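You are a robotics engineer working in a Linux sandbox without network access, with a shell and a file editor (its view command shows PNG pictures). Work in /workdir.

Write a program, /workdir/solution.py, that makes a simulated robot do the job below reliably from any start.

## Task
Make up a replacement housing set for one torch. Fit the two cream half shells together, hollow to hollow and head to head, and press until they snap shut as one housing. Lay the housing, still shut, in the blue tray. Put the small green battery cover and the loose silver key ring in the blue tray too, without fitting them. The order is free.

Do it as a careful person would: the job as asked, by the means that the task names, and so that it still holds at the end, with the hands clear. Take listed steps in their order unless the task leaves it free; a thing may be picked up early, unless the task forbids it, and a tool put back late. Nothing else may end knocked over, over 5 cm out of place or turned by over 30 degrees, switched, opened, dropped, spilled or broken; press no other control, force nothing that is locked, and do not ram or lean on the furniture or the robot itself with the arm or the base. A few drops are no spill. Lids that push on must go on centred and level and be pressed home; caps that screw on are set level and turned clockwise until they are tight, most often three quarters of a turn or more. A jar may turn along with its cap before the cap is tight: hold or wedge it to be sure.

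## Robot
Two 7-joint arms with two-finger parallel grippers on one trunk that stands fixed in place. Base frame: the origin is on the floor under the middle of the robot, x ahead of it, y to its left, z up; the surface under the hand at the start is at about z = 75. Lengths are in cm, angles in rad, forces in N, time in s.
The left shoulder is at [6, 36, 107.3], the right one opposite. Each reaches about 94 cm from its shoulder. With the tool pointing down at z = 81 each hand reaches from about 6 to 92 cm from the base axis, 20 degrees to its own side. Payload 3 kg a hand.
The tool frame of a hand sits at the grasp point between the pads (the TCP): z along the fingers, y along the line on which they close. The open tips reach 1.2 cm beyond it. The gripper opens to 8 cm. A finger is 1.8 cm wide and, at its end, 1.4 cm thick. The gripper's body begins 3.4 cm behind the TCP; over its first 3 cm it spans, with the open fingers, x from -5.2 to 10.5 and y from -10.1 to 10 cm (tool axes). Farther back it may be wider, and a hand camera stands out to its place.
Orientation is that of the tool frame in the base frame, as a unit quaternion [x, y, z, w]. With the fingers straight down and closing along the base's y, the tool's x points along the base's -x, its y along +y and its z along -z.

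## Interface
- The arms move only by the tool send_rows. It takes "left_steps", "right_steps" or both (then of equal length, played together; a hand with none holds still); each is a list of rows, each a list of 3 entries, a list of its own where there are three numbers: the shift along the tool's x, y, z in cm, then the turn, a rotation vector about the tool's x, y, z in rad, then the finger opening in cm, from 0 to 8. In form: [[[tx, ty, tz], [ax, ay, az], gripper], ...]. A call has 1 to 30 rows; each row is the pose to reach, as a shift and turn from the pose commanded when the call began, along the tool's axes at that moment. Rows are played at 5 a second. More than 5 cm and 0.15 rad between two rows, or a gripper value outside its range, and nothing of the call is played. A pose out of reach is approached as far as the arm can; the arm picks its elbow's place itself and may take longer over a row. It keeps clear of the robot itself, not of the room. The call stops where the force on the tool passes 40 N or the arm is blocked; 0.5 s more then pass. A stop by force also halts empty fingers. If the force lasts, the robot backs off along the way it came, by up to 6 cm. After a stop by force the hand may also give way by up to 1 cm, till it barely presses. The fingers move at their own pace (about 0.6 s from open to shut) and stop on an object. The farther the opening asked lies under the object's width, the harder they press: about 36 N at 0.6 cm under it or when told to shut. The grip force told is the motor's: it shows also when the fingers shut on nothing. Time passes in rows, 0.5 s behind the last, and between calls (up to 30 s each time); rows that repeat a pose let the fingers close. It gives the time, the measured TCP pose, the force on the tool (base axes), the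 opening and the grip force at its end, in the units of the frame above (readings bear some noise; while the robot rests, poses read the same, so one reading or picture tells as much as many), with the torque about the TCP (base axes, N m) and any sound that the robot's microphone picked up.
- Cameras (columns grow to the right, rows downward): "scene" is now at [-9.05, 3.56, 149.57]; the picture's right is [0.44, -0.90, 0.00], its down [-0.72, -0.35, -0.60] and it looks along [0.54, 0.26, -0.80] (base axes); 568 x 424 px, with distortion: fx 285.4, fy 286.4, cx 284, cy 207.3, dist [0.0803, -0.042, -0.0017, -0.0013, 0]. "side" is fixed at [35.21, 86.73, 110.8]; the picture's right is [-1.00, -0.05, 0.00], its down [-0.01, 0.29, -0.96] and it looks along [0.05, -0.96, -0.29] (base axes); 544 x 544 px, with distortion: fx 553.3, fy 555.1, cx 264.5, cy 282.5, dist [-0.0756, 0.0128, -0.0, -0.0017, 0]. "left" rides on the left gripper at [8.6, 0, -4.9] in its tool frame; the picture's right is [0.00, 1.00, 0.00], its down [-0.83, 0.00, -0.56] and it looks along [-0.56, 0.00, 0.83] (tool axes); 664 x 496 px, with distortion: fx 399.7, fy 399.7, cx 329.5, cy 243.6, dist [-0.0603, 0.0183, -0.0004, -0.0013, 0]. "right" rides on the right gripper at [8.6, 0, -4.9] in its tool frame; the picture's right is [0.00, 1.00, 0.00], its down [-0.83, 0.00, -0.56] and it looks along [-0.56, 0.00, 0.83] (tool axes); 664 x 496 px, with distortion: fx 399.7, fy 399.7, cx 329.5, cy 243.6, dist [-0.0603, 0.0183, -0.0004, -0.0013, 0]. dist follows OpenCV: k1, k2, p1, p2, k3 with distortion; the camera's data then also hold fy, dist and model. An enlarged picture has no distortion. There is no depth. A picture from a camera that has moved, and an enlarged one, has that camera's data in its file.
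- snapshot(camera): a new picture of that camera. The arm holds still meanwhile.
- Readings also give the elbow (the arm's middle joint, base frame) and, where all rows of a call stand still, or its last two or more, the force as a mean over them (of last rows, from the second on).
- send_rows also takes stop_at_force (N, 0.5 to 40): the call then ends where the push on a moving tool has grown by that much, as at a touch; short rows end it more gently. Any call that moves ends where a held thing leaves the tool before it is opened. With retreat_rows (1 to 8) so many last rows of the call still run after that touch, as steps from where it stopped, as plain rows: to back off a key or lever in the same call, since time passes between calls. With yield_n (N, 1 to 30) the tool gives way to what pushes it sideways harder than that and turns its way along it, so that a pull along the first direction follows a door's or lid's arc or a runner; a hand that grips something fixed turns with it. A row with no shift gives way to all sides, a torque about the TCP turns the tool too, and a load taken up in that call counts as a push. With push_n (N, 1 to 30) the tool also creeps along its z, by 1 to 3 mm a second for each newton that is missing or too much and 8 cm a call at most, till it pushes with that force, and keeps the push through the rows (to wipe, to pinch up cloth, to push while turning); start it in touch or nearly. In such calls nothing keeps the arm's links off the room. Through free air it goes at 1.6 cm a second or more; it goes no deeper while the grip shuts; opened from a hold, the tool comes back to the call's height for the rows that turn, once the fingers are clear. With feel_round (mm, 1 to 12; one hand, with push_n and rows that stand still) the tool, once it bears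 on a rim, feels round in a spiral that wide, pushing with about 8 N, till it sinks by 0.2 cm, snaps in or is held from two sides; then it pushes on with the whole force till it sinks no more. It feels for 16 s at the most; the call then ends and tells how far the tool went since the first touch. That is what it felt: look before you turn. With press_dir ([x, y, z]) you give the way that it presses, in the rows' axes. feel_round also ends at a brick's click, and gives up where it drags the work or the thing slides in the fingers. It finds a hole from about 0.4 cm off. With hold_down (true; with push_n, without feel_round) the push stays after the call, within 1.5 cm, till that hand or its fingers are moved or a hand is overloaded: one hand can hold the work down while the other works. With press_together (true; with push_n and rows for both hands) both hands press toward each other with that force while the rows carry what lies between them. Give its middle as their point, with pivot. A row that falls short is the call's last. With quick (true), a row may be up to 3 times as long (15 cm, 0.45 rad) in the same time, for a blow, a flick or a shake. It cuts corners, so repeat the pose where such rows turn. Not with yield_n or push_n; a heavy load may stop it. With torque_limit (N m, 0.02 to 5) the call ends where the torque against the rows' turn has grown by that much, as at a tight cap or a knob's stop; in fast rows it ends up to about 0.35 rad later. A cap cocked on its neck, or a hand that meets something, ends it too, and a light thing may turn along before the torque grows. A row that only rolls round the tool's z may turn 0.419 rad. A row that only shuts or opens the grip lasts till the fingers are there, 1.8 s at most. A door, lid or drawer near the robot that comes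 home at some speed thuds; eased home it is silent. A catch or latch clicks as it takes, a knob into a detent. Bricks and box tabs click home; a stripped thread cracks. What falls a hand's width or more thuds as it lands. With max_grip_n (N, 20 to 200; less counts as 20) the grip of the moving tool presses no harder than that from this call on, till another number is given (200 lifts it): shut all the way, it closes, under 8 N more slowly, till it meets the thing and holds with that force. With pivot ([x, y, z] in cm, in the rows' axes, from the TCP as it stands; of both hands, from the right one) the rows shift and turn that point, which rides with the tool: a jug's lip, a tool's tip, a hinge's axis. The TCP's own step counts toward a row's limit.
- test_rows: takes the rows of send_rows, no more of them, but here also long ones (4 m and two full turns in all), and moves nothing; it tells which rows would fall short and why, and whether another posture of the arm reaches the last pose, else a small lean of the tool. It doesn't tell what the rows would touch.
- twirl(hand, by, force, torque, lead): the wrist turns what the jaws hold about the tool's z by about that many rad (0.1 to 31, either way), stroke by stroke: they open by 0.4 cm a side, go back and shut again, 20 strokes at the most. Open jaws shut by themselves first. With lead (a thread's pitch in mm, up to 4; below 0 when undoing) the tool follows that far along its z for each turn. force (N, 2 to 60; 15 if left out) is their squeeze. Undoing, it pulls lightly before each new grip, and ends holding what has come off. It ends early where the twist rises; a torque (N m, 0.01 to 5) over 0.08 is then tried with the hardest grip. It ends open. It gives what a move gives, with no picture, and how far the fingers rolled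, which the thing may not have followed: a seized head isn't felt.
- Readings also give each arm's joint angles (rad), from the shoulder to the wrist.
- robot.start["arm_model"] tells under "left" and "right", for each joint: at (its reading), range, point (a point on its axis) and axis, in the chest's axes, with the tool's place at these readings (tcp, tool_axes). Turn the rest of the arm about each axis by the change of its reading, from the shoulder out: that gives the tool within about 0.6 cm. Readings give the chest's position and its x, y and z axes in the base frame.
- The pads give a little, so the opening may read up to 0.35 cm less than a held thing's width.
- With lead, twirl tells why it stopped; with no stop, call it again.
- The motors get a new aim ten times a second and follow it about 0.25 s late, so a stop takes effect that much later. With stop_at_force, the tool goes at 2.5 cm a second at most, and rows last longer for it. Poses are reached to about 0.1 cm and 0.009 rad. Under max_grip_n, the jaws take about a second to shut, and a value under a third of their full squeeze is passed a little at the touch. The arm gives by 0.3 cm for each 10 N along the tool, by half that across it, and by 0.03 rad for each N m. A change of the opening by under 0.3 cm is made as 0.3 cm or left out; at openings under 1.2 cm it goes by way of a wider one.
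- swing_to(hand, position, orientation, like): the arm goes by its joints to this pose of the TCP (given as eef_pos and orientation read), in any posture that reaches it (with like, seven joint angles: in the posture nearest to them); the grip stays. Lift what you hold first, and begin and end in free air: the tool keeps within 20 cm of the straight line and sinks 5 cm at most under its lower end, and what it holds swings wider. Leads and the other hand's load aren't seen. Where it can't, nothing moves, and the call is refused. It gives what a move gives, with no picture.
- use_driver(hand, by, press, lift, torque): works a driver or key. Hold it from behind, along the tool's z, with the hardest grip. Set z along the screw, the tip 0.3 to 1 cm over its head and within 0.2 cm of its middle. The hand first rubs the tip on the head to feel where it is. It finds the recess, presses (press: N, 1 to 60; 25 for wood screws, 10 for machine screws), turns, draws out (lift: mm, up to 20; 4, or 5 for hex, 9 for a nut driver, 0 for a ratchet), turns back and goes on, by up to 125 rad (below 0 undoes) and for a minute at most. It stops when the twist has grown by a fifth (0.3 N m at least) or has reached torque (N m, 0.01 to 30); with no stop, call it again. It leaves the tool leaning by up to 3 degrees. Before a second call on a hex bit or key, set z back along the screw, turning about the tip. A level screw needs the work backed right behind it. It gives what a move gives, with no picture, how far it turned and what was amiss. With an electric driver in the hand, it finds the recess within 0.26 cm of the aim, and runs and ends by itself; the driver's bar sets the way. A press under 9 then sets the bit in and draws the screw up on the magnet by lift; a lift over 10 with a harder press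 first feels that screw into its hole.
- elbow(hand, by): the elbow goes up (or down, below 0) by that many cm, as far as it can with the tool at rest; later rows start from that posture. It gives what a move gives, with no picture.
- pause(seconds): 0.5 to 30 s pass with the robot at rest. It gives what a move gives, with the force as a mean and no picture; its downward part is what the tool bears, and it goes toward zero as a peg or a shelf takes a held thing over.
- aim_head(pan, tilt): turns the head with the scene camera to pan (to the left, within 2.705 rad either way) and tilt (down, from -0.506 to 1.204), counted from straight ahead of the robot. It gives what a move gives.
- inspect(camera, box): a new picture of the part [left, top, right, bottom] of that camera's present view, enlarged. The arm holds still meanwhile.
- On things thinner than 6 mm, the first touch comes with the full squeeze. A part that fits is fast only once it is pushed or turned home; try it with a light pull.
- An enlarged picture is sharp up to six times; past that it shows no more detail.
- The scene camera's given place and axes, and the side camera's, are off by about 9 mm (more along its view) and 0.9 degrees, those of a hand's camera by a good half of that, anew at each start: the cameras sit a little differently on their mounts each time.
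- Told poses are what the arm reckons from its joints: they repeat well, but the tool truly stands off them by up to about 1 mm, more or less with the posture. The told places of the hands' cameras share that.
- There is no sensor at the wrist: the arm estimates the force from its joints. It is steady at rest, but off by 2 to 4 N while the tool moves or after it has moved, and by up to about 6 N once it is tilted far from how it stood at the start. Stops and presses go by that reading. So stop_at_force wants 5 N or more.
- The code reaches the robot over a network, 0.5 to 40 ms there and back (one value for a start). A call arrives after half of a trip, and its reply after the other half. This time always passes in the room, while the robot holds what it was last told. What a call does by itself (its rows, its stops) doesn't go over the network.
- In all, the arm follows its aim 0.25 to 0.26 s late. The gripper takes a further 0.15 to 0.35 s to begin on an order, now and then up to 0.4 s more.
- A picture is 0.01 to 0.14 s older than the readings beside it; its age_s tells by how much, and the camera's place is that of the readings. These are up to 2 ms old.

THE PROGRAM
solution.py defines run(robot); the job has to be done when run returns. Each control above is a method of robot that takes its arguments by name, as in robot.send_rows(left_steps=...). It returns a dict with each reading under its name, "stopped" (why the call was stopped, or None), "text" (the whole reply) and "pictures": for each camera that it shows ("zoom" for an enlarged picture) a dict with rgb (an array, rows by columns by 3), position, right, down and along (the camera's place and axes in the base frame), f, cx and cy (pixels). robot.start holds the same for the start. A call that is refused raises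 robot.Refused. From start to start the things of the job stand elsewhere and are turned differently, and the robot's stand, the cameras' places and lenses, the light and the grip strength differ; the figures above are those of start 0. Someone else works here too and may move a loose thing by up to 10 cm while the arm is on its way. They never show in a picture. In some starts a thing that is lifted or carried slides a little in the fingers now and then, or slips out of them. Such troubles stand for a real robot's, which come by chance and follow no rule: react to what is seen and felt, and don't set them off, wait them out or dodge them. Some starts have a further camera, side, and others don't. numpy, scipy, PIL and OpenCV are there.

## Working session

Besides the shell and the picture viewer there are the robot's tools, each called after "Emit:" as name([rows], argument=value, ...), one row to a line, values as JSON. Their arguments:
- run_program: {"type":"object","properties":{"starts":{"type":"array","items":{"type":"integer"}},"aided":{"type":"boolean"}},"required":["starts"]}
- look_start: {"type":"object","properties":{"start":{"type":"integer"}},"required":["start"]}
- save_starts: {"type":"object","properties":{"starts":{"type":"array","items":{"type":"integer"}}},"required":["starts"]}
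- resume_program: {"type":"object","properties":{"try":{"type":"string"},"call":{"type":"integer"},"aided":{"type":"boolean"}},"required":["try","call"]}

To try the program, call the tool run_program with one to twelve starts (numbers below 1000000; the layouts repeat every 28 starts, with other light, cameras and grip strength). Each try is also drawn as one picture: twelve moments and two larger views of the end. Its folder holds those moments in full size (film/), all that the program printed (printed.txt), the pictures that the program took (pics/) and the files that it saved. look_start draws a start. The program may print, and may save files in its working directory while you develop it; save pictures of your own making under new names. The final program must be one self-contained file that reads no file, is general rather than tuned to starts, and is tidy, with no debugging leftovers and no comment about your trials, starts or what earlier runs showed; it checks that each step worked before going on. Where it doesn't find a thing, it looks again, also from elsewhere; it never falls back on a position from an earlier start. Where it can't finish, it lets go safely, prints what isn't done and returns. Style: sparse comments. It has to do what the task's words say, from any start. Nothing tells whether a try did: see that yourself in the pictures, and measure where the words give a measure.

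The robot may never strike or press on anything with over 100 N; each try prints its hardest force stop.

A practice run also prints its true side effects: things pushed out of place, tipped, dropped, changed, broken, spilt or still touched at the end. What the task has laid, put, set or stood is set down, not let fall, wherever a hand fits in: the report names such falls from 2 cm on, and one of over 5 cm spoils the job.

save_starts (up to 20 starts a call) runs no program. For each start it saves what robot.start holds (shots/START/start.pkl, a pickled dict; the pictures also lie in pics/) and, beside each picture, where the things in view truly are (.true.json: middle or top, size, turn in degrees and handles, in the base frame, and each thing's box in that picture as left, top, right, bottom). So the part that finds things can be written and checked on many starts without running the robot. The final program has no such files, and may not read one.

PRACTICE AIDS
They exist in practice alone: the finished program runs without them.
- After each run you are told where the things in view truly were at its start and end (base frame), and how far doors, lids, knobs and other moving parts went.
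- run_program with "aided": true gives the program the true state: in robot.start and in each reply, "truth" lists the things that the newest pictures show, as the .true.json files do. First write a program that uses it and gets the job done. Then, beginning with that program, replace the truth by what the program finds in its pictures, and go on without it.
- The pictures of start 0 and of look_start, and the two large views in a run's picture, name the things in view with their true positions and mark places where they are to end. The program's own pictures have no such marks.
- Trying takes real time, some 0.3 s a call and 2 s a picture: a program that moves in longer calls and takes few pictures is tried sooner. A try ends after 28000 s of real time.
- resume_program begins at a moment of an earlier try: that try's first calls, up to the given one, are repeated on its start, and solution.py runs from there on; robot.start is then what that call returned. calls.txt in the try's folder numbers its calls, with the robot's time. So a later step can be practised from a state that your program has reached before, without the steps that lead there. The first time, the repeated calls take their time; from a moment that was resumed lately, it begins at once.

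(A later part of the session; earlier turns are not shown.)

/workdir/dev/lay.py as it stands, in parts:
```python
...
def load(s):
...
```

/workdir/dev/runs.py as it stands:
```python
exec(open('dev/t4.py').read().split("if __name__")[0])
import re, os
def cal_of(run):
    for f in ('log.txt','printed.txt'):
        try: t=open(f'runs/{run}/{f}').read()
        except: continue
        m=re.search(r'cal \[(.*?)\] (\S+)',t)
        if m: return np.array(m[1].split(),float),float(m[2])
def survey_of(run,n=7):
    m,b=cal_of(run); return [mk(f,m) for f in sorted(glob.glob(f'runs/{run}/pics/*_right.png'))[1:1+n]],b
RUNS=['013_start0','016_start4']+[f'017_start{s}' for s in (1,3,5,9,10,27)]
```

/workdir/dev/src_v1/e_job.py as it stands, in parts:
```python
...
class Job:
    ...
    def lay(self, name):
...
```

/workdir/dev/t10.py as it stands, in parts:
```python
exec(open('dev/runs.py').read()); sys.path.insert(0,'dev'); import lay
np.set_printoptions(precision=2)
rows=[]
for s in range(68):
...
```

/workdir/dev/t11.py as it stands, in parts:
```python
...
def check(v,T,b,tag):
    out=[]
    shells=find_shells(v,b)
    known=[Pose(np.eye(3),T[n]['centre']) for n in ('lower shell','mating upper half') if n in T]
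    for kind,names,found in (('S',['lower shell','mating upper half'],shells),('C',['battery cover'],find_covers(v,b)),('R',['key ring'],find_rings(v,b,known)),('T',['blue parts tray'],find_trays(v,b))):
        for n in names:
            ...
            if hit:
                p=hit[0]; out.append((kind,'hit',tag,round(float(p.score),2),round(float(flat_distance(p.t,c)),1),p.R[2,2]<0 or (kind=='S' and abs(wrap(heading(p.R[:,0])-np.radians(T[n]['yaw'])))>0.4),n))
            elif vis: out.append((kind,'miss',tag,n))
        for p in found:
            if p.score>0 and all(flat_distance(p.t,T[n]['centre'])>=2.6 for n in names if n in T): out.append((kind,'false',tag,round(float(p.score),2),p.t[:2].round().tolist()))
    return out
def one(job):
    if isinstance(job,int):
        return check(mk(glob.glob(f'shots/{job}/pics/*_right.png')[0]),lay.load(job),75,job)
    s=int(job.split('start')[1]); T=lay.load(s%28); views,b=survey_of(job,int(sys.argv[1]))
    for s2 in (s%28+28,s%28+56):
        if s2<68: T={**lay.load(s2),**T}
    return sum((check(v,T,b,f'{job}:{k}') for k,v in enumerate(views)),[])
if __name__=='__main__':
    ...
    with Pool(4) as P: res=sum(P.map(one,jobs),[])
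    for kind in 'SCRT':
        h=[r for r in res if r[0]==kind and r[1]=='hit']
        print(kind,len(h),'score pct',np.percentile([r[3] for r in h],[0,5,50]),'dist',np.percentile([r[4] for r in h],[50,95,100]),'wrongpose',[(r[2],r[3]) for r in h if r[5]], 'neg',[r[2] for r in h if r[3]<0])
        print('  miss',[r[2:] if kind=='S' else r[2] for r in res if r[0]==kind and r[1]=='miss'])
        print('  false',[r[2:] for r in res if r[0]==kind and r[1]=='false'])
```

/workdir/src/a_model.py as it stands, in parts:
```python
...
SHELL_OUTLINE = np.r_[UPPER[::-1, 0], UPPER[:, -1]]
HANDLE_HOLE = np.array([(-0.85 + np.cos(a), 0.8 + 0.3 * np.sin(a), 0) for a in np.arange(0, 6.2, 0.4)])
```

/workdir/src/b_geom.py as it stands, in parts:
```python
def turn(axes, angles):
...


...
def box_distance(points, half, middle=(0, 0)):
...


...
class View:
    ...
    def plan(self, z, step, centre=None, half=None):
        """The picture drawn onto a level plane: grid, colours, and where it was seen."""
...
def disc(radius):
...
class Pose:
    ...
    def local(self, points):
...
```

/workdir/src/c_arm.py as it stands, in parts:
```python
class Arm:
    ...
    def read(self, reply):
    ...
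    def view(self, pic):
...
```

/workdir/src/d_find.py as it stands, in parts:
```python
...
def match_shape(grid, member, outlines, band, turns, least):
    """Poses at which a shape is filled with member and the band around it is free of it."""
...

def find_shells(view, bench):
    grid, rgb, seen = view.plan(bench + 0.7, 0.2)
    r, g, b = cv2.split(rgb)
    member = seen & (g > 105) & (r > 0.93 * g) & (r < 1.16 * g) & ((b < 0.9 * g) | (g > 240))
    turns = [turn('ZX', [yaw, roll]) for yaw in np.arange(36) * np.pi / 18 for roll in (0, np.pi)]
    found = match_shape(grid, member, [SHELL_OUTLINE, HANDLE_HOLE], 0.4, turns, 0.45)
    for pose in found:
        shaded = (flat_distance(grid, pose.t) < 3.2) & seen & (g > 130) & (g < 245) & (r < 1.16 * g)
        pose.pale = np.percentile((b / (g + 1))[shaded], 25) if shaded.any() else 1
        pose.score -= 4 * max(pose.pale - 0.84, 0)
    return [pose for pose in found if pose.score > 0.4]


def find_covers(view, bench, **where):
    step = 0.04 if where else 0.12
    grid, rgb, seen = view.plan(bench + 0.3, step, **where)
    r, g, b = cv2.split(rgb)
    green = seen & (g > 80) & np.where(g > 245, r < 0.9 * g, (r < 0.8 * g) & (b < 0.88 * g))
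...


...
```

View /workdir/dev/m.png

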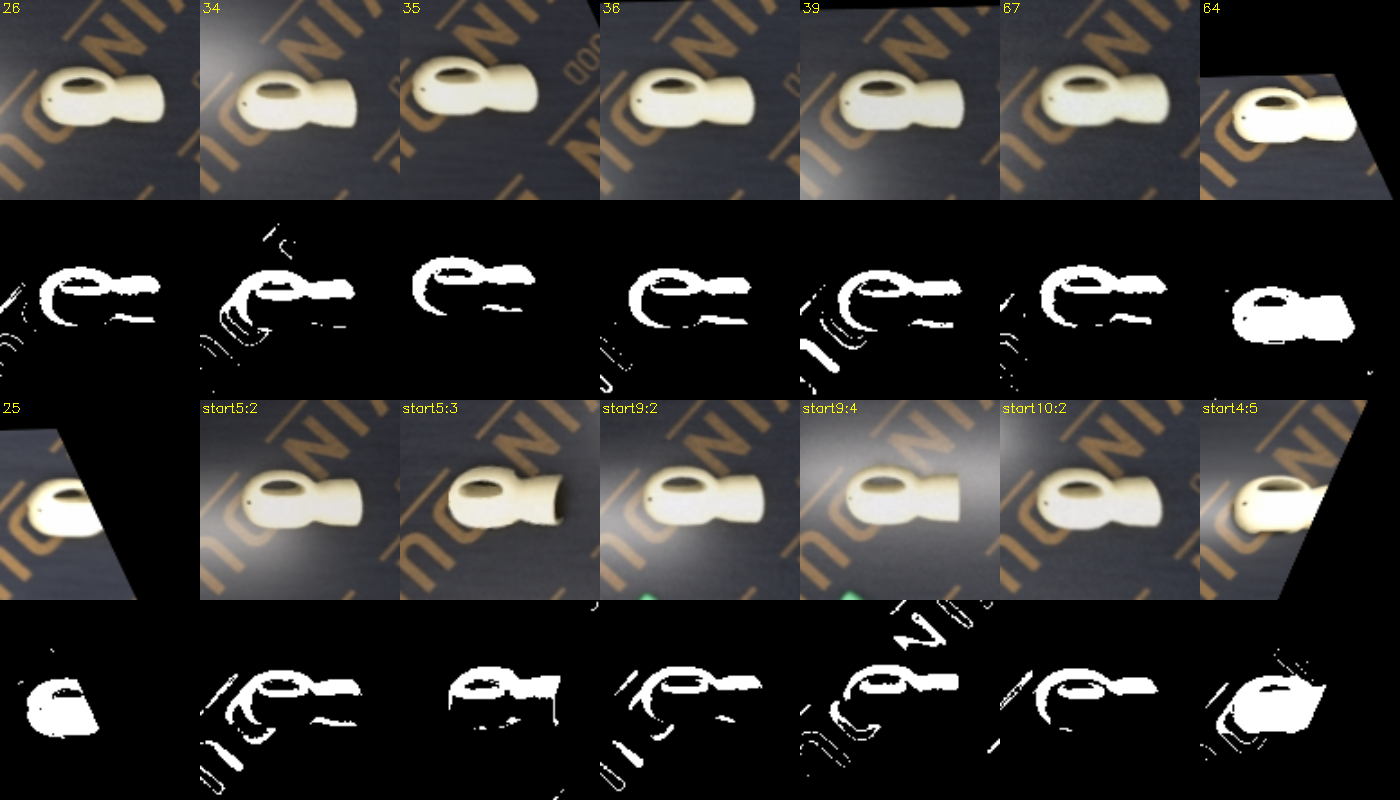

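```bash
cd /workdir; python3 - <<'EOF'
import re
D='src/d_find.py'; s=open(D).read()
a=s.index('def find_shells'); b=s.index('def find_covers')
s=s[:a]+'''def find_shells(view, bench):
    """Cream half shells or housings; the white torches have the same shape but no cream in their shading."""
    grid, rgb, seen = view.plan(bench + 0.7, 0.2)
    r, g, b = cv2.split(rgb)
    white = np.where(seen, rgb.min(2), 0)
    lit = (white - cv2.morphologyEx(white, cv2.MORPH_OPEN, disc(10)) > 30) & (g > 150)
    cream = (g > 110) & (b < 0.88 * g)
    member = seen & (r > 0.92 * g) & (r < 1.16 * g) & (b < 1.08 * g) & (lit | cream)
    turns = [turn('ZX', [yaw, roll]) for yaw in np.arange(36) * np.pi / 18 for roll in (0, np.pi)]
    found = match_shape(grid, member, [SHELL_OUTLINE, HANDLE_HOLE], 0.4, turns, 0.42)
    for pose in found:
        body = member & (box_distance(pose.local(grid), (3.1, 1.5)) < 0)
        pose.cream = np.percentile((b / (g + 1))[body], 12)
    return found


'''+s[b:]
open(D,'w').write(s)
s=open('dev/t11.py').read()
s=s.replace("round(float(p.score),2),p.t[:2].round().tolist())","round(float(p.score),2),p.t[:2].round().tolist(),round(float(getattr(p,'cream',0)),2))").replace(">0.4),n))",">0.4),n,getattr(p,'cream',0)))").replace("        print('  miss'","        print(np.percentile([r[7] for r in h],[0,50,90,95,99,100]))\n        print('  miss'").replace("Pool(4)","Pool(2)")
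s=s.replace("return check(mk(glob.glob(f'shots/{job}/pics/*_right.png')[0]),lay.load(job),75,job)","return check(mk(glob.glob(f'shots/{job}/pics/*_right.png')[0]),alltruth(job),75,job)").replace("T=lay.load(s%28); views","T=alltruth(s); views").replace("""    for s2 in (s%28+28,s%28+56):
        if s2<68: T={**lay.load(s2),**T}
""","").replace("def one(job):","def alltruth(s):\n    T={}\n    for s2 in range(s%28,68,28): T.update(lay.load(s2))\n    return T\ndef one(job):").replace("np.set_printoptions","np.set_printoptions")
s=s.replace("    for kind in 'SCRT':","    np.set_printoptions(precision=2)\n    for kind in 'SCRT':")
open('dev/t11.py','w').write(s)
EOF
time python3 dev/t11.py 7
```

```text
S 132 score pct [0.43 0.5  0.8 ] dist [0.3 1.1 2.2] wrongpose [(25, 0.8), (46, 0.45), (51, 0.52), (53, 0.56), (53, 0.5), (61, 0.49), ('013_start0:1', 0.56), ('016_start4:5', 0.65), ('016_start4:6', 0.66), ('017_start1:3', 0.53), ('017_start3:5', 0.81), ('017_start5:1', 0.46), ('017_start9:1', 0.43)] neg []
[0.74 0.8  0.83 0.83 0.9  0.95]
  miss []
  false [(0, 0.72, [75.0, -44.0], 0.93), (0, 0.67, [70.0, -48.0], 0.94), (0, 0.63, [68.0, -41.0], 0.95), (0, 0.61, [85.0, -41.0], 0.94), (0, 0.6, [78.0, -27.0], 0.95), (0, 0.56, [80.0, -39.0], 0.93), (0, 0.55, [87.0, -18.0], 0.94), (0, 0.51, [88.0, -42.0], 0.92), (0, 0.5, [84.0, -51.0], 0.93), (0, 0.46, [83.0, -23.0], 0.93), (0, 0.45, [83.0, -28.0], 0.94), (0, 0.43, [81.0, -50.0], 0.93), (1, 0.73, [85.0, -43.0], 0.93), (1, 0.72, [80.0, -47.0], 0.94), (1, 0.65, [78.0, -40.0], 0.95), (1, 0.58, [95.0, -40.0], 0.95), (1, 0.53, [89.0, -38.0], 0.94), (1, 0.48, [98.0, -42.0], 0.93), (1, 0.44, [102.0, -45.0], 0.96), (1, 0.44, [93.0, -61.0], 1.0), (1, 0.43, [95.0, -48.0], 0.96), (1, 0.43, [96.0, -18.0], 0.87), (1, 0.42, [91.0, -49.0], 0.94),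 (2, 0.73, [76.0, -49.0], 0.96), (2, 0.69, [71.0, -52.0], 0.97), (2, 0.67, [69.0, -46.0], 0.98), (2, 0.59, [80.0, -43.0], 0.97), (2, 0.58, [76.0, -59.0], 1.01), (2, 0.57, [85.0, -45.0], 0.96), (2, 0.56, [79.0, -61.0], 1.0), (2, 0.54, [94.0, -52.0], 0.96), (2, 0.52, [91.0, -51.0], 0.95), (2, 0.51, [64.0, -26.0], 1.02), (2, 0.5, [65.0, -18.0], 0.96), (2, 0.47, [102.0, 15.0], 0.95), (2, 0.47, [89.0, -47.0], 0.94), (2, 0.46, [85.0, -51.0], 0.96), (2, 0.46, [87.0, -23.0], 0.9), (2, 0.46, [64.0, -23.0], 0.96), (2, 0.45, [80.0, -52.0], 0.93), (2, 0.45, [78.0, -31.0], 0.97), (2, 0.44, [84.0, -55.0], 0.98), (2, 0.43, [86.0, -54.0], 0.98), (3, 0.67, [96.0, -45.0], 0.95), (3, 0.66, [81.0, -52.0], 0.94), (3, 0.6, [87.0, -48.0], 0.93), (3, 0.55, [89.0, -62.0], 1.0), (3, 0.54, [79.0, -45.0], 0.94), (3, 0.54, [103.0, -49.0], 0.96), (3, 0.53, [91.0, -43.0], 0.93), (3, 0.48, [95.0, -50.0], 0.91), (3, 0.47, [100.0, -47.0], 0.94), (3, 0.44, [91.0, -47.0], 0.92), (3, 0.43, [98.0, -20.0], 0.92), (3, 0.43, [94.0, -26.0], 0.93), (4, 0.59, [71.0, -53.0], 0.95), (4, 0.55, [68.0, -46.0], 0.93), (4, 0.52, [50.0, -24.0], 0.96), (4, 0.51, [50.0, -19.0], 0.93), (4, 0.48, [75.0, -49.0], 0.92), (4, 0.46, [84.0, -28.0], 0.94), (4, 0.44, [87.0, -22.0], 0.93), (4, 0.44, [84.0, -34.0], 0.93), (5, 0.76, [75.0, -52.0], 0.93), (5, 0.69, [80.0, -48.0], 0.93), (5, 0.64, [73.0, -45.0], 0.94), (5, 0.61, [90.0, -45.0], 0.94), (5, 0.55, [82.0, -61.0], 0.99), (5, 0.54, [85.0, -43.0], 0.93), (5, 0.45, [90.0, -51.0], 0.94), (5, 0.45, [85.0, -47.0], 0.9), (5, 0.43, [98.0, -51.0], 0.94), (6, 0.69, [80.0, -48.0], 0.92), (6, 0.62, [73.0, -45.0], 0.93), (6, 0.57, [75.0, -51.0], 0.92), (6, 0.54, [57.0, -15.0], 0.95), (6, 0.53, [57.0, -21.0], 0.93), (6, 0.49, [88.0, -28.0], 0.94), (6, 0.48, [73.0, -30.0], 0.95), (6, 0.43, [83.0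, -31.0], 0.94), (7, 0.66, [82.0, -58.0], 0.92), (7, 0.64, [79.0, -51.0], 0.93), (7, 0.46, [97.0, -29.0], 0.93), (7, 0.44, [94.0, -33.0], 0.94), (8, 0.8, [75.0, -57.0], 0.93), (8, 0.77, [80.0, -53.0], 0.93), (8, 0.74, [73.0, -51.0], 0.94), (8, 0.73, [89.0, -50.0], 0.94), (8, 0.69, [76.0, 16.0], 0.91), (8, 0.59, [84.0, -48.0], 0.93), (8, 0.48, [88.0, -60.0], 0.94), (8, 0.45, [85.0, -58.0], 0.93), (8, 0.45, [89.0, -56.0], 0.93), (8, 0.44, [88.0, -33.0], 0.94), (8, 0.44, [91.0, -29.0], 0.93), (9, 0.67, [90.0, -45.0], 0.93), (9, 0.59, [85.0, -43.0], 0.93), (9, 0.59, [80.0, -48.0], 0.93), (9, 0.56, [66.0, -18.0], 0.94), (9, 0.54, [67.0, -12.0], 0.96), (9, 0.53, [67.0, -14.0], 0.94), (9, 0.52, [88.0, -50.0], 0.92), (9, 0.5, [96.0, -50.0], 0.95), (9, 0.49, [93.0, -47.0], 0.93), (9, 0.48, [91.0, -23.0], 0.94), (9, 0.45, [82.0, -31.0], 0.95), (9, 0.43, [85.0, -47.0], 0.91), (10, 0.75, [82.0, -47.0], 0.93), (10, 0.7, [87.0, -44.0], 0.92), (10, 0.6, [79.0, -41.0], 0.94), (10, 0.59, [97.0, -41.0], 0.94), (10, 0.52, [92.0, -38.0], 0.93), (10, 0.51, [106.0, -48.0], 0.94), (10, 0.47, [93.0, -47.0], 0.92), (10, 0.46, [92.0, -42.0], 0.91), (10, 0.44, [97.0, -48.0], 0.94), (11, 0.55, [78.0, -50.0], 0.94), (11, 0.55, [82.0, 18.0], 0.89), (11, 0.53, [52.0, -14.0], 0.95), (11, 0.48, [97.0, -27.0], 0.94), (11, 0.47, [93.0, -33.0], 0.95), (11, 0.45, [84.0, -55.0], 0.92), (11, 0.44, [80.0, -32.0], 0.95), (11, 0.43, [94.0, -29.0], 0.94), (11, 0.43, [80.0, -27.0], 0.95), (12, 0.72, [71.0, -52.0], 0.92), (12, 0.67, [76.0, -49.0], 0.92), (12, 0.65, [69.0, -46.0], 0.93), (12, 0.55, [82.0, -42.0], 0.92), (13, 0.75, [81.0, -48.0], 0.93), (13, 0.63, [74.0, -46.0], 0.94), (13, 0.62, [91.0, -45.0], 0.93), (13, 0.61, [85.0, -43.0], 0.93), (13, 0.57, [83.0, -31.0], 0.94), (13, 0.51, [97.0, -53.0], 0.92), (13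, 0.49, [92.0, -24.0], 0.94), (13, 0.47, [94.0, -46.0], 0.91), (13, 0.46, [91.0, -51.0], 0.93), (13, 0.42, [86.0, -53.0], 0.89), (14, 0.76, [75.0, -46.0], 0.93), (14, 0.66, [80.0, -42.0], 0.93), (14, 0.63, [73.0, -40.0], 0.95), (14, 0.54, [85.0, -37.0], 0.93), (14, 0.5, [85.0, -42.0], 0.91), (14, 0.49, [90.0, -39.0], 0.94), (14, 0.47, [58.0, -23.0], 0.98), (14, 0.46, [58.0, -17.0], 0.94), (14, 0.45, [92.0, -40.0], 0.94), (15, 0.7, [75.0, -49.0], 0.92), (15, 0.67, [70.0, -53.0], 0.92), (15, 0.6, [68.0, -46.0], 0.94), (15, 0.54, [80.0, -43.0], 0.93), (15, 0.5, [51.0, -21.0], 0.93), (15, 0.5, [50.0, -27.0], 0.96), (16, 0.77, [79.0, -53.0], 0.93), (16, 0.63, [73.0, -51.0], 0.94), (16, 0.61, [89.0, -50.0], 0.94), (16, 0.59, [84.0, -48.0], 0.93), (16, 0.57, [90.0, -29.0], 0.95), (16, 0.55, [82.0, -37.0], 0.96), (16, 0.52, [61.0, -17.0], 0.93), (16, 0.52, [61.0, -23.0], 0.97), (16, 0.51, [89.0, -56.0], 0.95), (16, 0.51, [61.0, -21.0], 0.94), (16, 0.47, [87.0, -34.0], 0.95), (16, 0.46, [93.0, -56.0], 0.93), (16, 0.42, [85.0, -53.0], 0.91), (17, 0.79, [71.0, -52.0], 0.93), (17, 0.74, [69.0, -45.0], 0.95), (17, 0.74, [76.0, -48.0], 0.93), (17, 0.64, [86.0, -45.0], 0.94), (17, 0.59, [80.0, -43.0], 0.93), (17, 0.56, [79.0, -61.0], 1.0), (17, 0.53, [84.0, -61.0], 1.0), (17, 0.47, [85.0, -53.0], 0.93), (17, 0.47, [82.0, -51.0], 0.93), (17, 0.46, [83.0, -54.0], 0.94), (18, 0.72, [81.0, -48.0], 0.95), (18, 0.7, [76.0, -52.0], 0.96), (18, 0.66, [91.0, -45.0], 0.96), (18, 0.62, [74.0, -45.0], 0.97), (18, 0.53, [94.0, -46.0], 0.95), (18, 0.53, [85.0, -42.0], 0.95), (18, 0.49, [92.0, -22.0], 0.92), (18, 0.47, [99.0, -49.0], 0.97), (18, 0.44, [91.0, -53.0], 0.97), (18, 0.44, [87.0, -26.0], 0.95), (18, 0.44, [83.0, -30.0], 0.97), (18, 0.44, [62.0, -25.0], 0.96), (18, 0.43, [86.0, -52.0], 0.95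), (18, 0.43, [90.0, -66.0], 1.02), (19, 0.66, [78.0, -46.0], 0.93), (19, 0.56, [81.0, -52.0], 0.92), (19, 0.5, [86.0, -50.0], 0.92), (19, 0.44, [94.0, -29.0], 0.94), (19, 0.42, [97.0, -23.0], 0.92), (20, 0.53, [77.0, -41.0], 0.93), (20, 0.52, [97.0, -18.0], 0.93), (20, 0.44, [95.0, -24.0], 0.94), (20, 0.42, [80.0, -50.0], 0.93), (21, 0.73, [75.0, -57.0], 0.94), (21, 0.59, [80.0, -53.0], 0.92), (21, 0.56, [82.0, -67.0], 0.99), (21, 0.55, [84.0, -48.0], 0.93), (21, 0.53, [82.0, -69.0], 0.99), (21, 0.53, [73.0, -50.0], 0.95), (21, 0.5, [89.0, -50.0], 0.94), (21, 0.48, [89.0, -58.0], 0.95), (21, 0.47, [85.0, -52.0], 0.91), (21, 0.44, [93.0, -51.0], 0.93), (21, 0.44, [98.0, -56.0], 0.94), (21, 0.43, [53.0, -32.0], 0.95), (22, 0.74, [80.0, -43.0], 0.95), (22, 0.73, [75.0, -47.0], 0.94), (22, 0.68, [90.0, -40.0], 0.95), (22, 0.64, [73.0, -40.0], 0.96), (22, 0.57, [85.0, -38.0], 0.94), (22, 0.51, [96.0, -45.0], 0.95), (22, 0.5, [82.0, -26.0], 0.97), (22, 0.49, [98.0, -46.0], 0.95), (22, 0.48, [94.0, -42.0], 0.93), (22, 0.47, [89.0, -49.0], 0.94), (22, 0.45, [86.0, -30.0], 0.96), (22, 0.44, [90.0, -46.0], 0.95), (22, 0.44, [92.0, -18.0], 0.94), (22, 0.43, [88.0, -23.0], 0.95), (22, 0.43, [86.0, -49.0], 0.94), (23, 0.78, [70.0, -52.0], 0.92), (23, 0.74, [75.0, -48.0], 0.92), (23, 0.66, [68.0, -45.0], 0.94), (23, 0.57, [79.0, -43.0], 0.92), (23, 0.51, [82.0, -54.0], 0.93), (23, 0.45, [83.0, -28.0], 0.94), (23, 0.45, [53.0, -21.0], 0.93), (24, 0.66, [76.0, -52.0], 0.93), (24, 0.64, [81.0, -48.0], 0.92), (24, 0.6, [73.0, -45.0], 0.95), (24, 0.55, [91.0, -45.0], 0.95), (24, 0.51, [85.0, -43.0], 0.94), (24, 0.5, [91.0, -64.0], 0.99), (24, 0.49, [87.0, -54.0], 0.94), (24, 0.48, [96.0, -48.0], 0.94), (24, 0.45, [82.0, -66.0], 0.99), (24, 0.45, [93.0, -23.0], 0.91), (24, 0.45, [89.0, -62.0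], 0.99), (24, 0.45, [86.0, -47.0], 0.91), (24, 0.44, [94.0, -47.0], 0.93), (24, 0.44, [88.0, -51.0], 0.96), (24, 0.44, [83.0, -31.0], 0.95), (24, 0.43, [84.0, -66.0], 0.99), (24, 0.43, [57.0, -21.0], 0.94), (25, 0.66, [75.0, -51.0], 0.93), (25, 0.6, [73.0, -45.0], 0.95), (25, 0.57, [80.0, -48.0], 0.93), (25, 0.57, [57.0, -29.0], 0.97), (25, 0.54, [57.0, -21.0], 0.93), (25, 0.53, [85.0, -43.0], 0.94), (25, 0.53, [57.0, -24.0], 0.95), (25, 0.5, [53.0, -6.0], 0.82), (25, 0.5, [90.0, -45.0], 0.96), (25, 0.49, [86.0, -47.0], 0.92), (25, 0.46, [97.0, -47.0], 0.95), (25, 0.45, [83.0, -31.0], 0.95), (25, 0.44, [94.0, -46.0], 0.94), (25, 0.42, [87.0, -27.0], 0.93), (25, 0.42, [88.0, -42.0], 0.94), (25, 0.42, [91.0, -23.0], 0.93), (26, 0.73, [74.0, -45.0], 0.93), (26, 0.57, [81.0, -48.0], 0.92), (26, 0.43, [54.0, -14.0], 0.96), (27, 0.63, [75.0, -46.0], 0.92), (27, 0.61, [83.0, -58.0], 1.0), (27, 0.57, [80.0, -42.0], 0.91), (27, 0.56, [55.0, -20.0], 0.95), (27, 0.55, [55.0, -26.0], 0.92), (27, 0.53, [85.0, -37.0], 0.92), (27, 0.53, [86.0, -42.0], 0.91), (27, 0.52, [97.0, -43.0], 0.95), (27, 0.5, [73.0, -40.0], 0.93), (27, 0.48, [90.0, -40.0], 0.95), (27, 0.43, [87.0, -22.0], 0.92), (27, 0.43, [83.0, -25.0], 0.94), (28, 0.76, [75.0, -44.0], 0.95), (28, 0.69, [67.0, -41.0], 0.97), (28, 0.66, [70.0, -48.0], 0.95), (28, 0.64, [85.0, -41.0], 0.95), (28, 0.58, [79.0, -39.0], 0.94), (28, 0.57, [61.0, -22.0], 1.01), (28, 0.5, [60.0, -17.0], 0.97), (28, 0.46, [80.0, -48.0], 0.93), (28, 0.44, [84.0, -51.0], 0.95), (28, 0.44, [85.0, -46.0], 0.95), (29, 0.64, [80.0, -48.0], 0.93), (29, 0.61, [94.0, -59.0], 1.01), (29, 0.59, [86.0, -44.0], 0.93), (29, 0.57, [96.0, -60.0], 1.01), (29, 0.57, [78.0, -41.0], 0.95), (29, 0.53, [92.0, -48.0], 0.91), (29, 0.53, [65.0, -26.0], 1.0), (29, 0.52, [102.0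, -44.0], 0.97), (29, 0.52, [113.0, -12.0], 0.93), (29, 0.5, [65.0, -19.0], 0.94), (29, 0.5, [96.0, -41.0], 0.96), (29, 0.49, [90.0, -38.0], 0.94), (29, 0.44, [98.0, -18.0], 0.92), (29, 0.43, [91.0, -43.0], 0.91), (30, 0.73, [71.0, -53.0], 0.94), (30, 0.72, [76.0, -49.0], 0.94), (30, 0.66, [86.0, -46.0], 0.94), (30, 0.64, [69.0, -46.0], 0.95), (30, 0.55, [81.0, -44.0], 0.94), (30, 0.53, [90.0, -51.0], 0.93), (30, 0.5, [78.0, -31.0], 0.95), (30, 0.48, [90.0, -48.0], 0.93), (30, 0.46, [84.0, -28.0], 0.94), (30, 0.46, [88.0, -23.0], 0.9), (30, 0.45, [81.0, -53.0], 0.93), (30, 0.45, [86.0, -54.0], 0.94), (30, 0.45, [79.0, -62.0], 1.01), (30, 0.43, [84.0, -62.0], 1.01), (30, 0.42, [84.0, -51.0], 0.93), (31, 0.55, [79.0, -45.0], 0.95), (31, 0.54, [80.0, -52.0], 0.93), (31, 0.44, [97.0, -23.0], 0.93), (31, 0.44, [94.0, -28.0], 0.94), (32, 0.76, [70.0, -52.0], 0.94), (32, 0.71, [75.0, -48.0], 0.93), (32, 0.66, [68.0, -45.0], 0.96), (32, 0.6, [85.0, -45.0], 0.95), (32, 0.55, [80.0, -43.0], 0.94), (32, 0.55, [94.0, -52.0], 0.94), (32, 0.46, [91.0, -50.0], 0.94), (32, 0.46, [88.0, -47.0], 0.93), (32, 0.46, [87.0, -22.0], 0.86), (32, 0.45, [85.0, -53.0], 0.96), (32, 0.43, [80.0, -51.0], 0.92), (33, 0.72, [76.0, -51.0], 0.93), (33, 0.7, [81.0, -48.0], 0.94), (33, 0.59, [74.0, -45.0], 0.95), (33, 0.56, [92.0, -45.0], 0.96), (33, 0.52, [87.0, -47.0], 0.92), (33, 0.51, [86.0, -43.0], 0.94), (33, 0.48, [53.0, -26.0], 0.95), (33, 0.44, [52.0, -31.0], 0.94), (33, 0.44, [95.0, -46.0], 0.93), (33, 0.42, [95.0, -21.0], 0.93), (34, 0.72, [73.0, -45.0], 0.94), (34, 0.67, [75.0, -51.0], 0.92), (34, 0.64, [77.0, 21.0], 0.9), (34, 0.62, [80.0, -48.0], 0.93), (35, 0.76, [77.0, -51.0], 0.94), (35, 0.76, [79.0, -58.0], 0.92), (35, 0.49, [90.0, -47.0], 0.93), (36, 0.76, [73.0, -51.0], 0.94), (36, 0.75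, [76.0, -57.0], 0.93), (36, 0.75, [81.0, -54.0], 0.93), (36, 0.65, [90.0, -50.0], 0.93), (36, 0.58, [85.0, -48.0], 0.93), (36, 0.52, [84.0, -67.0], 1.0), (36, 0.51, [89.0, -67.0], 1.0), (36, 0.49, [86.0, -58.0], 0.93), (36, 0.46, [90.0, -58.0], 0.93), (36, 0.45, [88.0, -60.0], 0.94), (37, 0.8, [75.0, -52.0], 0.94), (37, 0.78, [80.0, -48.0], 0.94), (37, 0.76, [73.0, -45.0], 0.96), (37, 0.64, [76.0, 20.0], 0.91), (37, 0.62, [90.0, -45.0], 0.95), (37, 0.6, [84.0, -43.0], 0.94), (37, 0.47, [90.0, -53.0], 0.93), (37, 0.47, [86.0, -52.0], 0.94), (37, 0.43, [91.0, -23.0], 0.95), (37, 0.43, [88.0, -28.0], 0.96), (38, 0.69, [96.0, -40.0], 0.96), (38, 0.66, [81.0, -47.0], 0.95), (38, 0.62, [86.0, -43.0], 0.94), (38, 0.53, [78.0, -40.0], 0.96), (38, 0.5, [91.0, -37.0], 0.95), (38, 0.5, [105.0, -47.0], 0.97), (38, 0.5, [93.0, -55.0], 1.01), (38, 0.48, [96.0, -48.0], 0.97), (38, 0.46, [93.0, -46.0], 0.97), (38, 0.46, [99.0, -41.0], 0.96), (38, 0.44, [97.0, -17.0], 0.92), (38, 0.44, [93.0, -59.0], 1.02), (39, 0.76, [81.0, -58.0], 0.93), (39, 0.73, [86.0, -54.0], 0.93), (39, 0.72, [79.0, -52.0], 0.94), (39, 0.58, [91.0, -49.0], 0.93), (39, 0.5, [96.0, -51.0], 0.93), (39, 0.48, [81.0, 17.0], 0.91), (39, 0.47, [96.0, -61.0], 0.93), (39, 0.46, [92.0, -59.0], 0.93), (40, 0.76, [71.0, -52.0], 0.94), (40, 0.7, [68.0, -46.0], 0.96), (40, 0.67, [75.0, -48.0], 0.94), (40, 0.57, [85.0, -45.0], 0.94), (40, 0.54, [80.0, -43.0], 0.94), (40, 0.5, [93.0, -50.0], 0.95), (40, 0.47, [87.0, -23.0], 0.86), (40, 0.45, [86.0, -53.0], 0.96), (40, 0.45, [56.0, -27.0], 0.95), (40, 0.43, [89.0, -47.0], 0.94), (40, 0.43, [78.0, -32.0], 0.96), (40, 0.43, [84.0, -67.0], 1.01), (41, 0.75, [75.0, -53.0], 0.94), (41, 0.73, [82.0, -63.0], 1.0), (41, 0.69, [80.0, -49.0], 0.93), (41, 0.65, [73.0, -46.0], 0.96), (41, 0.6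, [90.0, -46.0], 0.94), (41, 0.54, [85.0, -44.0], 0.93), (41, 0.53, [63.0, -27.0], 0.93), (41, 0.52, [63.0, -21.0], 0.97), (41, 0.46, [92.0, -23.0], 0.87), (41, 0.46, [83.0, -32.0], 0.96), (41, 0.44, [94.0, -48.0], 0.93), (41, 0.43, [91.0, -54.0], 0.94), (41, 0.42, [85.0, -48.0], 0.91), (41, 0.42, [86.0, -53.0], 0.93), (42, 0.76, [75.0, -47.0], 0.93), (42, 0.75, [80.0, -43.0], 0.93), (42, 0.74, [73.0, -41.0], 0.94), (42, 0.59, [85.0, -38.0], 0.92), (42, 0.51, [89.0, -50.0], 0.93), (42, 0.5, [90.0, -40.0], 0.92), (42, 0.49, [86.0, -48.0], 0.93), (43, 0.71, [70.0, -52.0], 0.93), (43, 0.66, [75.0, -48.0], 0.93), (43, 0.62, [68.0, -45.0], 0.95), (43, 0.58, [85.0, -45.0], 0.94), (43, 0.52, [80.0, -42.0], 0.93), (43, 0.48, [88.0, -46.0], 0.93), (43, 0.45, [56.0, -24.0], 0.94), (43, 0.45, [56.0, -29.0], 0.97), (43, 0.44, [92.0, -51.0], 0.94), (43, 0.44, [86.0, -22.0], 0.87), (43, 0.43, [94.0, -51.0], 0.93), (44, 0.76, [76.0, -56.0], 0.93), (44, 0.75, [80.0, -53.0], 0.93), (44, 0.68, [73.0, -50.0], 0.95), (44, 0.63, [92.0, -49.0], 0.93), (44, 0.58, [86.0, -57.0], 0.92), (44, 0.56, [85.0, -47.0], 0.94), (44, 0.45, [87.0, -53.0], 0.91), (44, 0.44, [59.0, -29.0], 0.95), (44, 0.43, [87.0, -47.0], 0.94), (45, 0.77, [68.0, -47.0], 0.95), (45, 0.74, [71.0, -54.0], 0.94), (45, 0.73, [76.0, -50.0], 0.94), (45, 0.56, [79.0, -46.0], 0.94), (45, 0.48, [81.0, -56.0], 0.94), (46, 0.77, [75.0, -51.0], 0.94), (46, 0.76, [80.0, -48.0], 0.94), (46, 0.71, [73.0, -45.0], 0.95), (46, 0.63, [89.0, -45.0], 0.94), (46, 0.56, [84.0, -43.0], 0.94), (46, 0.54, [89.0, -52.0], 0.94), (46, 0.47, [87.0, -28.0], 0.95), (46, 0.46, [60.0, -19.0], 0.98), (46, 0.46, [82.0, -31.0], 0.96), (46, 0.44, [88.0, -50.0], 0.93), (46, 0.43, [85.0, -52.0], 0.93), (46, 0.43, [60.0, -23.0], 0.95), (47, 0.64, [80.0, -52.0], 0.92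), (47, 0.63, [78.0, -46.0], 0.94), (47, 0.6, [89.0, -43.0], 0.93), (47, 0.55, [97.0, -45.0], 0.93), (48, 0.6, [80.0, -48.0], 0.93), (48, 0.57, [85.0, -44.0], 0.92), (48, 0.55, [77.0, -41.0], 0.94), (48, 0.54, [89.0, -39.0], 0.92), (48, 0.54, [78.0, -26.0], 0.95), (48, 0.52, [92.0, -48.0], 0.9), (48, 0.51, [61.0, -14.0], 0.93), (48, 0.51, [87.0, -26.0], 0.94), (48, 0.49, [93.0, -23.0], 0.94), (48, 0.48, [60.0, -8.0], 0.95), (48, 0.48, [97.0, -19.0], 0.95), (48, 0.47, [110.0, -26.0], 0.92), (48, 0.43, [92.0, -29.0], 0.93), (49, 0.74, [75.0, -58.0], 0.93), (49, 0.67, [80.0, -54.0], 0.93), (49, 0.61, [73.0, -51.0], 0.94), (49, 0.55, [84.0, -49.0], 0.93), (49, 0.51, [91.0, -50.0], 0.92), (49, 0.49, [82.0, -37.0], 0.94), (49, 0.46, [88.0, -34.0], 0.94), (49, 0.45, [85.0, -53.0], 0.91), (49, 0.45, [91.0, -29.0], 0.92), (49, 0.44, [58.0, -29.0], 0.95), (49, 0.44, [87.0, -60.0], 0.94), (49, 0.44, [89.0, -58.0], 0.94), (50, 0.82, [76.0, -46.0], 0.95), (50, 0.76, [81.0, -43.0], 0.95), (50, 0.76, [74.0, -40.0], 0.97), (50, 0.61, [90.0, -40.0], 0.95), (50, 0.58, [85.0, -38.0], 0.94), (50, 0.51, [94.0, -41.0], 0.94), (50, 0.47, [91.0, -48.0], 0.95), (50, 0.45, [86.0, -47.0], 0.93), (51, 0.64, [75.0, -49.0], 0.94), (51, 0.64, [70.0, -53.0], 0.95), (51, 0.56, [68.0, -46.0], 0.96), (51, 0.53, [85.0, -46.0], 0.96), (51, 0.51, [80.0, -44.0], 0.94), (51, 0.51, [56.0, -19.0], 0.98), (51, 0.5, [56.0, -26.0], 0.96), (51, 0.48, [84.0, -51.0], 0.96), (51, 0.48, [83.0, -29.0], 0.95), (51, 0.48, [87.0, -23.0], 0.92), (51, 0.47, [86.0, -53.0], 0.97), (51, 0.47, [81.0, -48.0], 0.92), (51, 0.44, [78.0, -32.0], 0.96), (51, 0.43, [83.0, -34.0], 0.94), (52, 0.68, [75.0, -52.0], 0.94), (52, 0.65, [80.0, -49.0], 0.93), (52, 0.61, [73.0, -46.0], 0.95), (52, 0.54, [85.0, -43.0], 0.95), (52, 0.51, [84.0, -62.0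], 1.01), (53, 0.74, [80.0, -48.0], 0.95), (53, 0.74, [75.0, -52.0], 0.96), (53, 0.68, [73.0, -45.0], 0.98), (53, 0.59, [89.0, -45.0], 0.96), (53, 0.56, [84.0, -43.0], 0.95), (53, 0.51, [95.0, -50.0], 0.96), (53, 0.49, [61.0, -19.0], 0.98), (53, 0.46, [82.0, -31.0], 0.98), (53, 0.45, [88.0, -28.0], 0.96), (53, 0.45, [91.0, -23.0], 0.87), (53, 0.45, [87.0, -32.0], 0.97), (53, 0.45, [84.0, -37.0], 0.98), (53, 0.44, [61.0, -26.0], 0.96), (53, 0.42, [90.0, -53.0], 0.97), (54, 0.71, [79.0, -48.0], 0.92), (54, 0.71, [74.0, -52.0], 0.92), (54, 0.65, [72.0, -46.0], 0.93), (54, 0.49, [91.0, -24.0], 0.93), (54, 0.46, [84.0, -54.0], 0.89), (54, 0.45, [87.0, -29.0], 0.94), (54, 0.43, [52.0, -14.0], 0.95), (55, 0.64, [75.0, -46.0], 0.94), (55, 0.61, [73.0, -40.0], 0.93), (55, 0.5, [52.0, -19.0], 0.95), (56, 0.77, [85.0, -41.0], 0.96), (56, 0.75, [70.0, -47.0], 0.96), (56, 0.75, [75.0, -43.0], 0.96), (56, 0.73, [68.0, -41.0], 0.98), (56, 0.64, [83.0, -58.0], 1.03), (56, 0.59, [62.0, -22.0], 0.97), (56, 0.57, [80.0, -38.0], 0.96), (56, 0.54, [79.0, -56.0], 1.02), (56, 0.53, [76.0, -55.0], 1.01), (56, 0.53, [88.0, -42.0], 0.95), (56, 0.52, [80.0, -48.0], 0.95), (56, 0.49, [85.0, -49.0], 0.96), (56, 0.48, [91.0, -46.0], 0.96), (56, 0.43, [85.0, -46.0], 0.96), (57, 0.63, [80.0, -47.0], 0.93), (57, 0.59, [85.0, -43.0], 0.92), (57, 0.57, [78.0, -41.0], 0.95), (57, 0.53, [101.0, -44.0], 0.96), (57, 0.51, [96.0, -61.0], 0.99), (57, 0.5, [89.0, -38.0], 0.93), (57, 0.48, [95.0, -40.0], 0.95), (57, 0.47, [92.0, -49.0], 0.94), (57, 0.46, [97.0, -17.0], 0.92), (57, 0.45, [87.0, -26.0], 0.95), (57, 0.43, [90.0, -42.0], 0.91), (58, 0.64, [75.0, -48.0], 0.93), (58, 0.63, [70.0, -52.0], 0.96), (58, 0.56, [77.0, -32.0], 0.95), (58, 0.56, [68.0, -45.0], 0.96), (58, 0.55, [79.0, -43.0], 0.94), (58, 0.52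, [55.0, -24.0], 0.95), (58, 0.51, [55.0, -17.0], 0.97), (58, 0.5, [85.0, -45.0], 0.96), (58, 0.5, [86.0, -23.0], 0.93), (58, 0.46, [83.0, -28.0], 0.96), (58, 0.45, [91.0, -61.0], 0.97), (58, 0.45, [75.0, -33.0], 0.95), (58, 0.45, [86.0, -53.0], 0.98), (58, 0.43, [82.0, -33.0], 0.95), (58, 0.43, [78.0, -35.0], 0.95), (59, 0.56, [78.0, -46.0], 0.93), (59, 0.54, [99.0, -47.0], 0.93), (59, 0.54, [85.0, -48.0], 0.92), (59, 0.54, [95.0, -46.0], 0.95), (59, 0.51, [89.0, -43.0], 0.92), (59, 0.5, [79.0, -53.0], 0.91), (59, 0.46, [90.0, -48.0], 0.91), (59, 0.45, [93.0, -29.0], 0.92), (60, 0.76, [68.0, -45.0], 0.94), (60, 0.73, [70.0, -52.0], 0.93), (60, 0.72, [75.0, -48.0], 0.93), (60, 0.5, [80.0, -43.0], 0.93), (61, 0.64, [107.0, -45.0], 0.93), (61, 0.57, [59.0, -21.0], 0.96), (61, 0.56, [76.0, -53.0], 0.97), (61, 0.56, [83.0, -31.0], 0.95), (61, 0.55, [59.0, -28.0], 0.96), (61, 0.53, [85.0, -43.0], 0.95), (61, 0.51, [80.0, -49.0], 0.94), (61, 0.5, [93.0, -45.0], 0.95), (61, 0.49, [73.0, -46.0], 0.96), (61, 0.47, [86.0, -55.0], 0.92), (61, 0.46, [88.0, -33.0], 0.94), (61, 0.43, [87.0, -29.0], 0.95), (61, 0.42, [92.0, -23.0], 0.94), (61, 0.42, [102.0, -23.0], 0.92), (61, 0.42, [100.0, -38.0], 0.85), (62, 0.77, [75.0, -52.0], 0.94), (62, 0.73, [80.0, -48.0], 0.94), (62, 0.67, [73.0, -45.0], 0.95), (62, 0.61, [90.0, -45.0], 0.94), (62, 0.58, [85.0, -43.0], 0.93), (62, 0.48, [62.0, -25.0], 0.94), (62, 0.48, [62.0, -21.0], 0.97), (62, 0.47, [62.0, -18.0], 0.96), (62, 0.45, [91.0, -52.0], 0.94), (62, 0.45, [89.0, -54.0], 0.94), (62, 0.44, [86.0, -54.0], 0.94), (62, 0.43, [89.0, -50.0], 0.93), (62, 0.42, [82.0, -31.0], 0.95), (63, 0.75, [79.0, -56.0], 0.94), (63, 0.7, [84.0, -53.0], 0.94), (63, 0.7, [77.0, -50.0], 0.95), (63, 0.6, [95.0, -48.0], 0.94), (63, 0.59, [90.0, -57.0], 0.93),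 (63, 0.57, [88.0, -47.0], 0.94), (63, 0.48, [88.0, -65.0], 1.01), (63, 0.47, [91.0, -47.0], 0.94), (63, 0.47, [90.0, -52.0], 0.92), (63, 0.46, [91.0, -33.0], 0.94), (63, 0.45, [92.0, -65.0], 1.01), (64, 0.73, [76.0, -56.0], 0.92), (64, 0.68, [81.0, -52.0], 0.92), (64, 0.65, [106.0, -13.0], 0.93), (64, 0.64, [74.0, -49.0], 0.96), (64, 0.59, [107.0, -47.0], 0.92), (64, 0.56, [85.0, -47.0], 0.92), (64, 0.56, [87.0, -56.0], 0.91), (64, 0.51, [60.0, -31.0], 0.94), (64, 0.51, [60.0, -25.0], 0.94), (64, 0.47, [88.0, -46.0], 0.92), (64, 0.44, [83.0, -35.0], 0.94), (64, 0.43, [86.0, -52.0], 0.9), (65, 0.76, [80.0, -49.0], 0.94), (65, 0.66, [90.0, -46.0], 0.95), (65, 0.64, [73.0, -46.0], 0.95), (65, 0.6, [85.0, -44.0], 0.94), (65, 0.58, [83.0, -32.0], 0.96), (65, 0.52, [92.0, -24.0], 0.95), (65, 0.48, [94.0, -48.0], 0.93), (65, 0.46, [97.0, -53.0], 0.95), (65, 0.44, [86.0, -48.0], 0.92), (65, 0.44, [84.0, -38.0], 0.96), (65, 0.44, [63.0, -12.0], 0.96), (65, 0.43, [88.0, -28.0], 0.94), (66, 0.64, [97.0, -41.0], 0.95), (66, 0.58, [81.0, -48.0], 0.93), (66, 0.54, [86.0, -43.0], 0.93), (66, 0.52, [101.0, -42.0], 0.95), (66, 0.51, [78.0, -41.0], 0.94), (66, 0.49, [91.0, -39.0], 0.93), (66, 0.49, [103.0, -44.0], 0.96), (66, 0.46, [98.0, -18.0], 0.93), (66, 0.45, [92.0, -43.0], 0.92), (66, 0.45, [93.0, -23.0], 0.92), (66, 0.44, [90.0, -41.0], 0.92), (66, 0.44, [105.0, -33.0], 0.84), (66, 0.42, [88.0, -61.0], 1.0), (67, 0.75, [81.0, -57.0], 0.94), (67, 0.74, [78.0, -51.0], 0.95), (67, 0.69, [85.0, -54.0], 0.94), ('013_start0:0', 0.51, [53.0, -18.0], 0.95), ('013_start0:0', 0.43, [33.0, -7.0], 0.95), ('013_start0:1', 0.77, [75.0, -43.0], 0.93), ('013_start0:1', 0.75, [68.0, -40.0], 0.94), ('013_start0:1', 0.57, [65.0, -21.0], 1.0), ('013_start0:1', 0.56, [79.0, -38.0], 0.93), ('013_start0:1',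 0.55, [65.0, -27.0], 0.92), ('013_start0:1', 0.51, [65.0, -24.0], 1.0), ('013_start0:2', 0.61, [54.0, -12.0], 0.97), ('013_start0:2', 0.53, [54.0, -6.0], 0.92), ('013_start0:2', 0.48, [38.0, 2.0], 0.96), ('013_start0:3', 0.46, [70.0, 26.0], 0.92), ('013_start0:4', 0.55, [50.0, -4.0], 0.93), ('013_start0:5', 0.42, [48.0, -8.0], 0.9), ('013_start0:6', 0.43, [36.0, -14.0], 0.9), ('016_start4:1', 0.55, [65.0, -31.0], 0.91), ('016_start4:1', 0.52, [65.0, -22.0], 0.9), ('016_start4:1', 0.51, [68.0, -45.0], 0.94), ('016_start4:1', 0.46, [69.0, -43.0], 0.94), ('016_start4:2', 0.62, [54.0, -8.0], 0.92), ('016_start4:2', 0.49, [54.0, -13.0], 0.92), ('016_start4:6', 0.48, [59.0, -2.0], 0.9), ('016_start4:6', 0.45, [59.0, -5.0], 0.92), ('017_start1:1', 0.59, [78.0, -40.0], 0.95), ('017_start1:1', 0.57, [66.0, -23.0], 0.95), ('017_start1:2', 0.51, [55.0, -12.0], 0.94), ('017_start1:2', 0.48, [55.0, -7.0], 0.95), ('017_start1:3', 0.51, [67.0, -12.0], 0.95), ('017_start1:4', 0.58, [51.0, 2.0], 0.97), ('017_start1:4', 0.55, [51.0, -5.0], 0.94), ('017_start1:5', 0.49, [49.0, -8.0], 1.0), ('017_start3:0', 0.51, [54.0, -25.0], 0.93), ('017_start3:1', 0.72, [78.0, -45.0], 0.94), ('017_start3:1', 0.59, [67.0, -25.0], 0.94), ('017_start3:1', 0.55, [67.0, -27.0], 0.94), ('017_start3:1', 0.54, [67.0, -30.0], 0.96), ('017_start3:1', 0.53, [83.0, -22.0], 0.93), ('017_start3:1', 0.52, [48.0, -17.0], 0.99), ('017_start3:1', 0.47, [86.0, -26.0], 0.93), ('017_start3:2', 0.59, [55.0, -14.0], 0.93), ('017_start3:2', 0.57, [54.0, -8.0], 1.0), ('017_start3:2', 0.49, [38.0, -1.0], 0.95), ('017_start3:2', 0.43, [80.0, -22.0], 0.94), ('017_start3:4', 0.55, [52.0, -1.0], 0.95), ('017_start3:4', 0.55, [53.0, -5.0], 0.97), ('017_start3:5', 0.57, [49.0, -8.0], 0.88), ('017_start5:0', 0.52, [54.0, -25.0], 0.96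), ('017_start5:0', 0.43, [54.0, -20.0], 0.92), ('017_start5:1', 0.65, [73.0, -45.0], 0.94), ('017_start5:1', 0.55, [66.0, -29.0], 0.93), ('017_start5:1', 0.54, [66.0, -24.0], 0.99), ('017_start5:2', 0.51, [55.0, -13.0], 0.95), ('017_start5:2', 0.49, [55.0, -9.0], 0.9), ('017_start5:3', 0.52, [75.0, 19.0], 0.91), ('017_start5:3', 0.52, [77.0, 19.0], 0.91), ('017_start9:0', 0.49, [54.0, -26.0], 0.97), ('017_start9:1', 0.69, [73.0, -45.0], 0.95), ('017_start9:1', 0.58, [66.0, -24.0], 1.0), ('017_start9:1', 0.53, [66.0, -30.0], 0.94), ('017_start9:2', 0.55, [54.0, -13.0], 0.98), ('017_start9:3', 0.5, [77.0, 20.0], 0.92), ('017_start9:4', 0.48, [52.0, 1.0], 0.86), ('017_start10:0', 0.57, [54.0, -25.0], 0.93), ('017_start10:1', 0.67, [78.0, -41.0], 0.95), ('017_start10:1', 0.54, [65.0, -30.0], 0.9), ('017_start10:1', 0.52, [65.0, -24.0], 0.96), ('017_start10:1', 0.49, [48.0, -16.0], 0.91), ('017_start10:2', 0.62, [38.0, 0.0], 0.95), ('017_start10:2', 0.57, [54.0, -12.0], 0.94), ('017_start10:2', 0.57, [55.0, -7.0], 0.93), ('017_start10:3', 0.46, [66.0, -10.0], 0.91), ('017_start10:4', 0.47, [52.0, -5.0], 0.93), ('017_start10:4', 0.44, [52.0, -0.0], 0.98), ('017_start27:0', 0.56, [54.0, -26.0], 0.92), ('017_start27:0', 0.53, [53.0, -19.0], 0.95), ('017_start27:0', 0.49, [34.0, -7.0], 0.91), ('017_start27:0', 0.45, [33.0, -41.0], 0.95), ('017_start27:0', 0.42, [33.0, -10.0], 0.93), ('017_start27:1', 0.75, [73.0, -40.0], 0.95), ('017_start27:1', 0.55, [66.0, -29.0], 0.95), ('017_start27:1', 0.55, [66.0, -24.0], 0.93), ('017_start27:1', 0.54, [75.0, -46.0], 0.92), ('017_start27:1', 0.47, [79.0, -41.0], 0.91), ('017_start27:2', 0.68, [38.0, 1.0], 0.91), ('017_start27:2', 0.57, [54.0, -13.0], 0.92), ('017_start27:2', 0.55, [55.0, -8.0], 0.95), ('017_start27:2', 0.47, [81.0, -23.0],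 0.82), ('017_start27:3', 0.53, [46.0, 11.0], 0.96), ('017_start27:3', 0.48, [75.0, 26.0], 0.92), ('017_start27:4', 0.54, [33.0, -16.0], 0.83), ('017_start27:4', 0.53, [52.0, -4.0], 0.97), ('017_start27:4', 0.42, [34.0, 7.0], 0.91), ('017_start27:5', 0.56, [49.0, -8.0], 0.88), ('017_start27:5', 0.55, [49.0, -24.0], 0.88), ('017_start27:6', 0.44, [37.0, -15.0], 0.95)]
C 89 score pct [0.76 0.83 0.94] dist [0.4  1.16 2.  ] wrongpose [] neg []
[0. 0. 0. 0. 0. 0.]
  miss []
  false [(3, 0.63, [108.0, -31.0], 0.0), (7, 0.77, [108.0, -36.0], 0.0), (8, 0.87, [101.0, -36.0], 0.0), (37, 0.96, [101.0, -31.0], 0.0), (52, 0.82, [101.0, -31.0], 0.0), (54, 0.74, [101.0, -31.0], 0.0), (63, 0.93, [105.0, -35.0], 0.0), (67, 0.65, [107.0, -36.0], 0.0)]
R 90 score pct [0.75 0.93 1.  ] dist [0.3 1.1 1.5] wrongpose [] neg []
[0. 0. 0. 0. 0. 0.]
  miss []
  false []
T 11 score pct [0.54 0.55 0.84] dist [0.1 0.7 0.7] wrongpose [] neg []
[0. 0. 0. 0. 0. 0.]
  miss []
  false []
real	1m21.477s
user	1m57.700s
sys	0m5.151s
```

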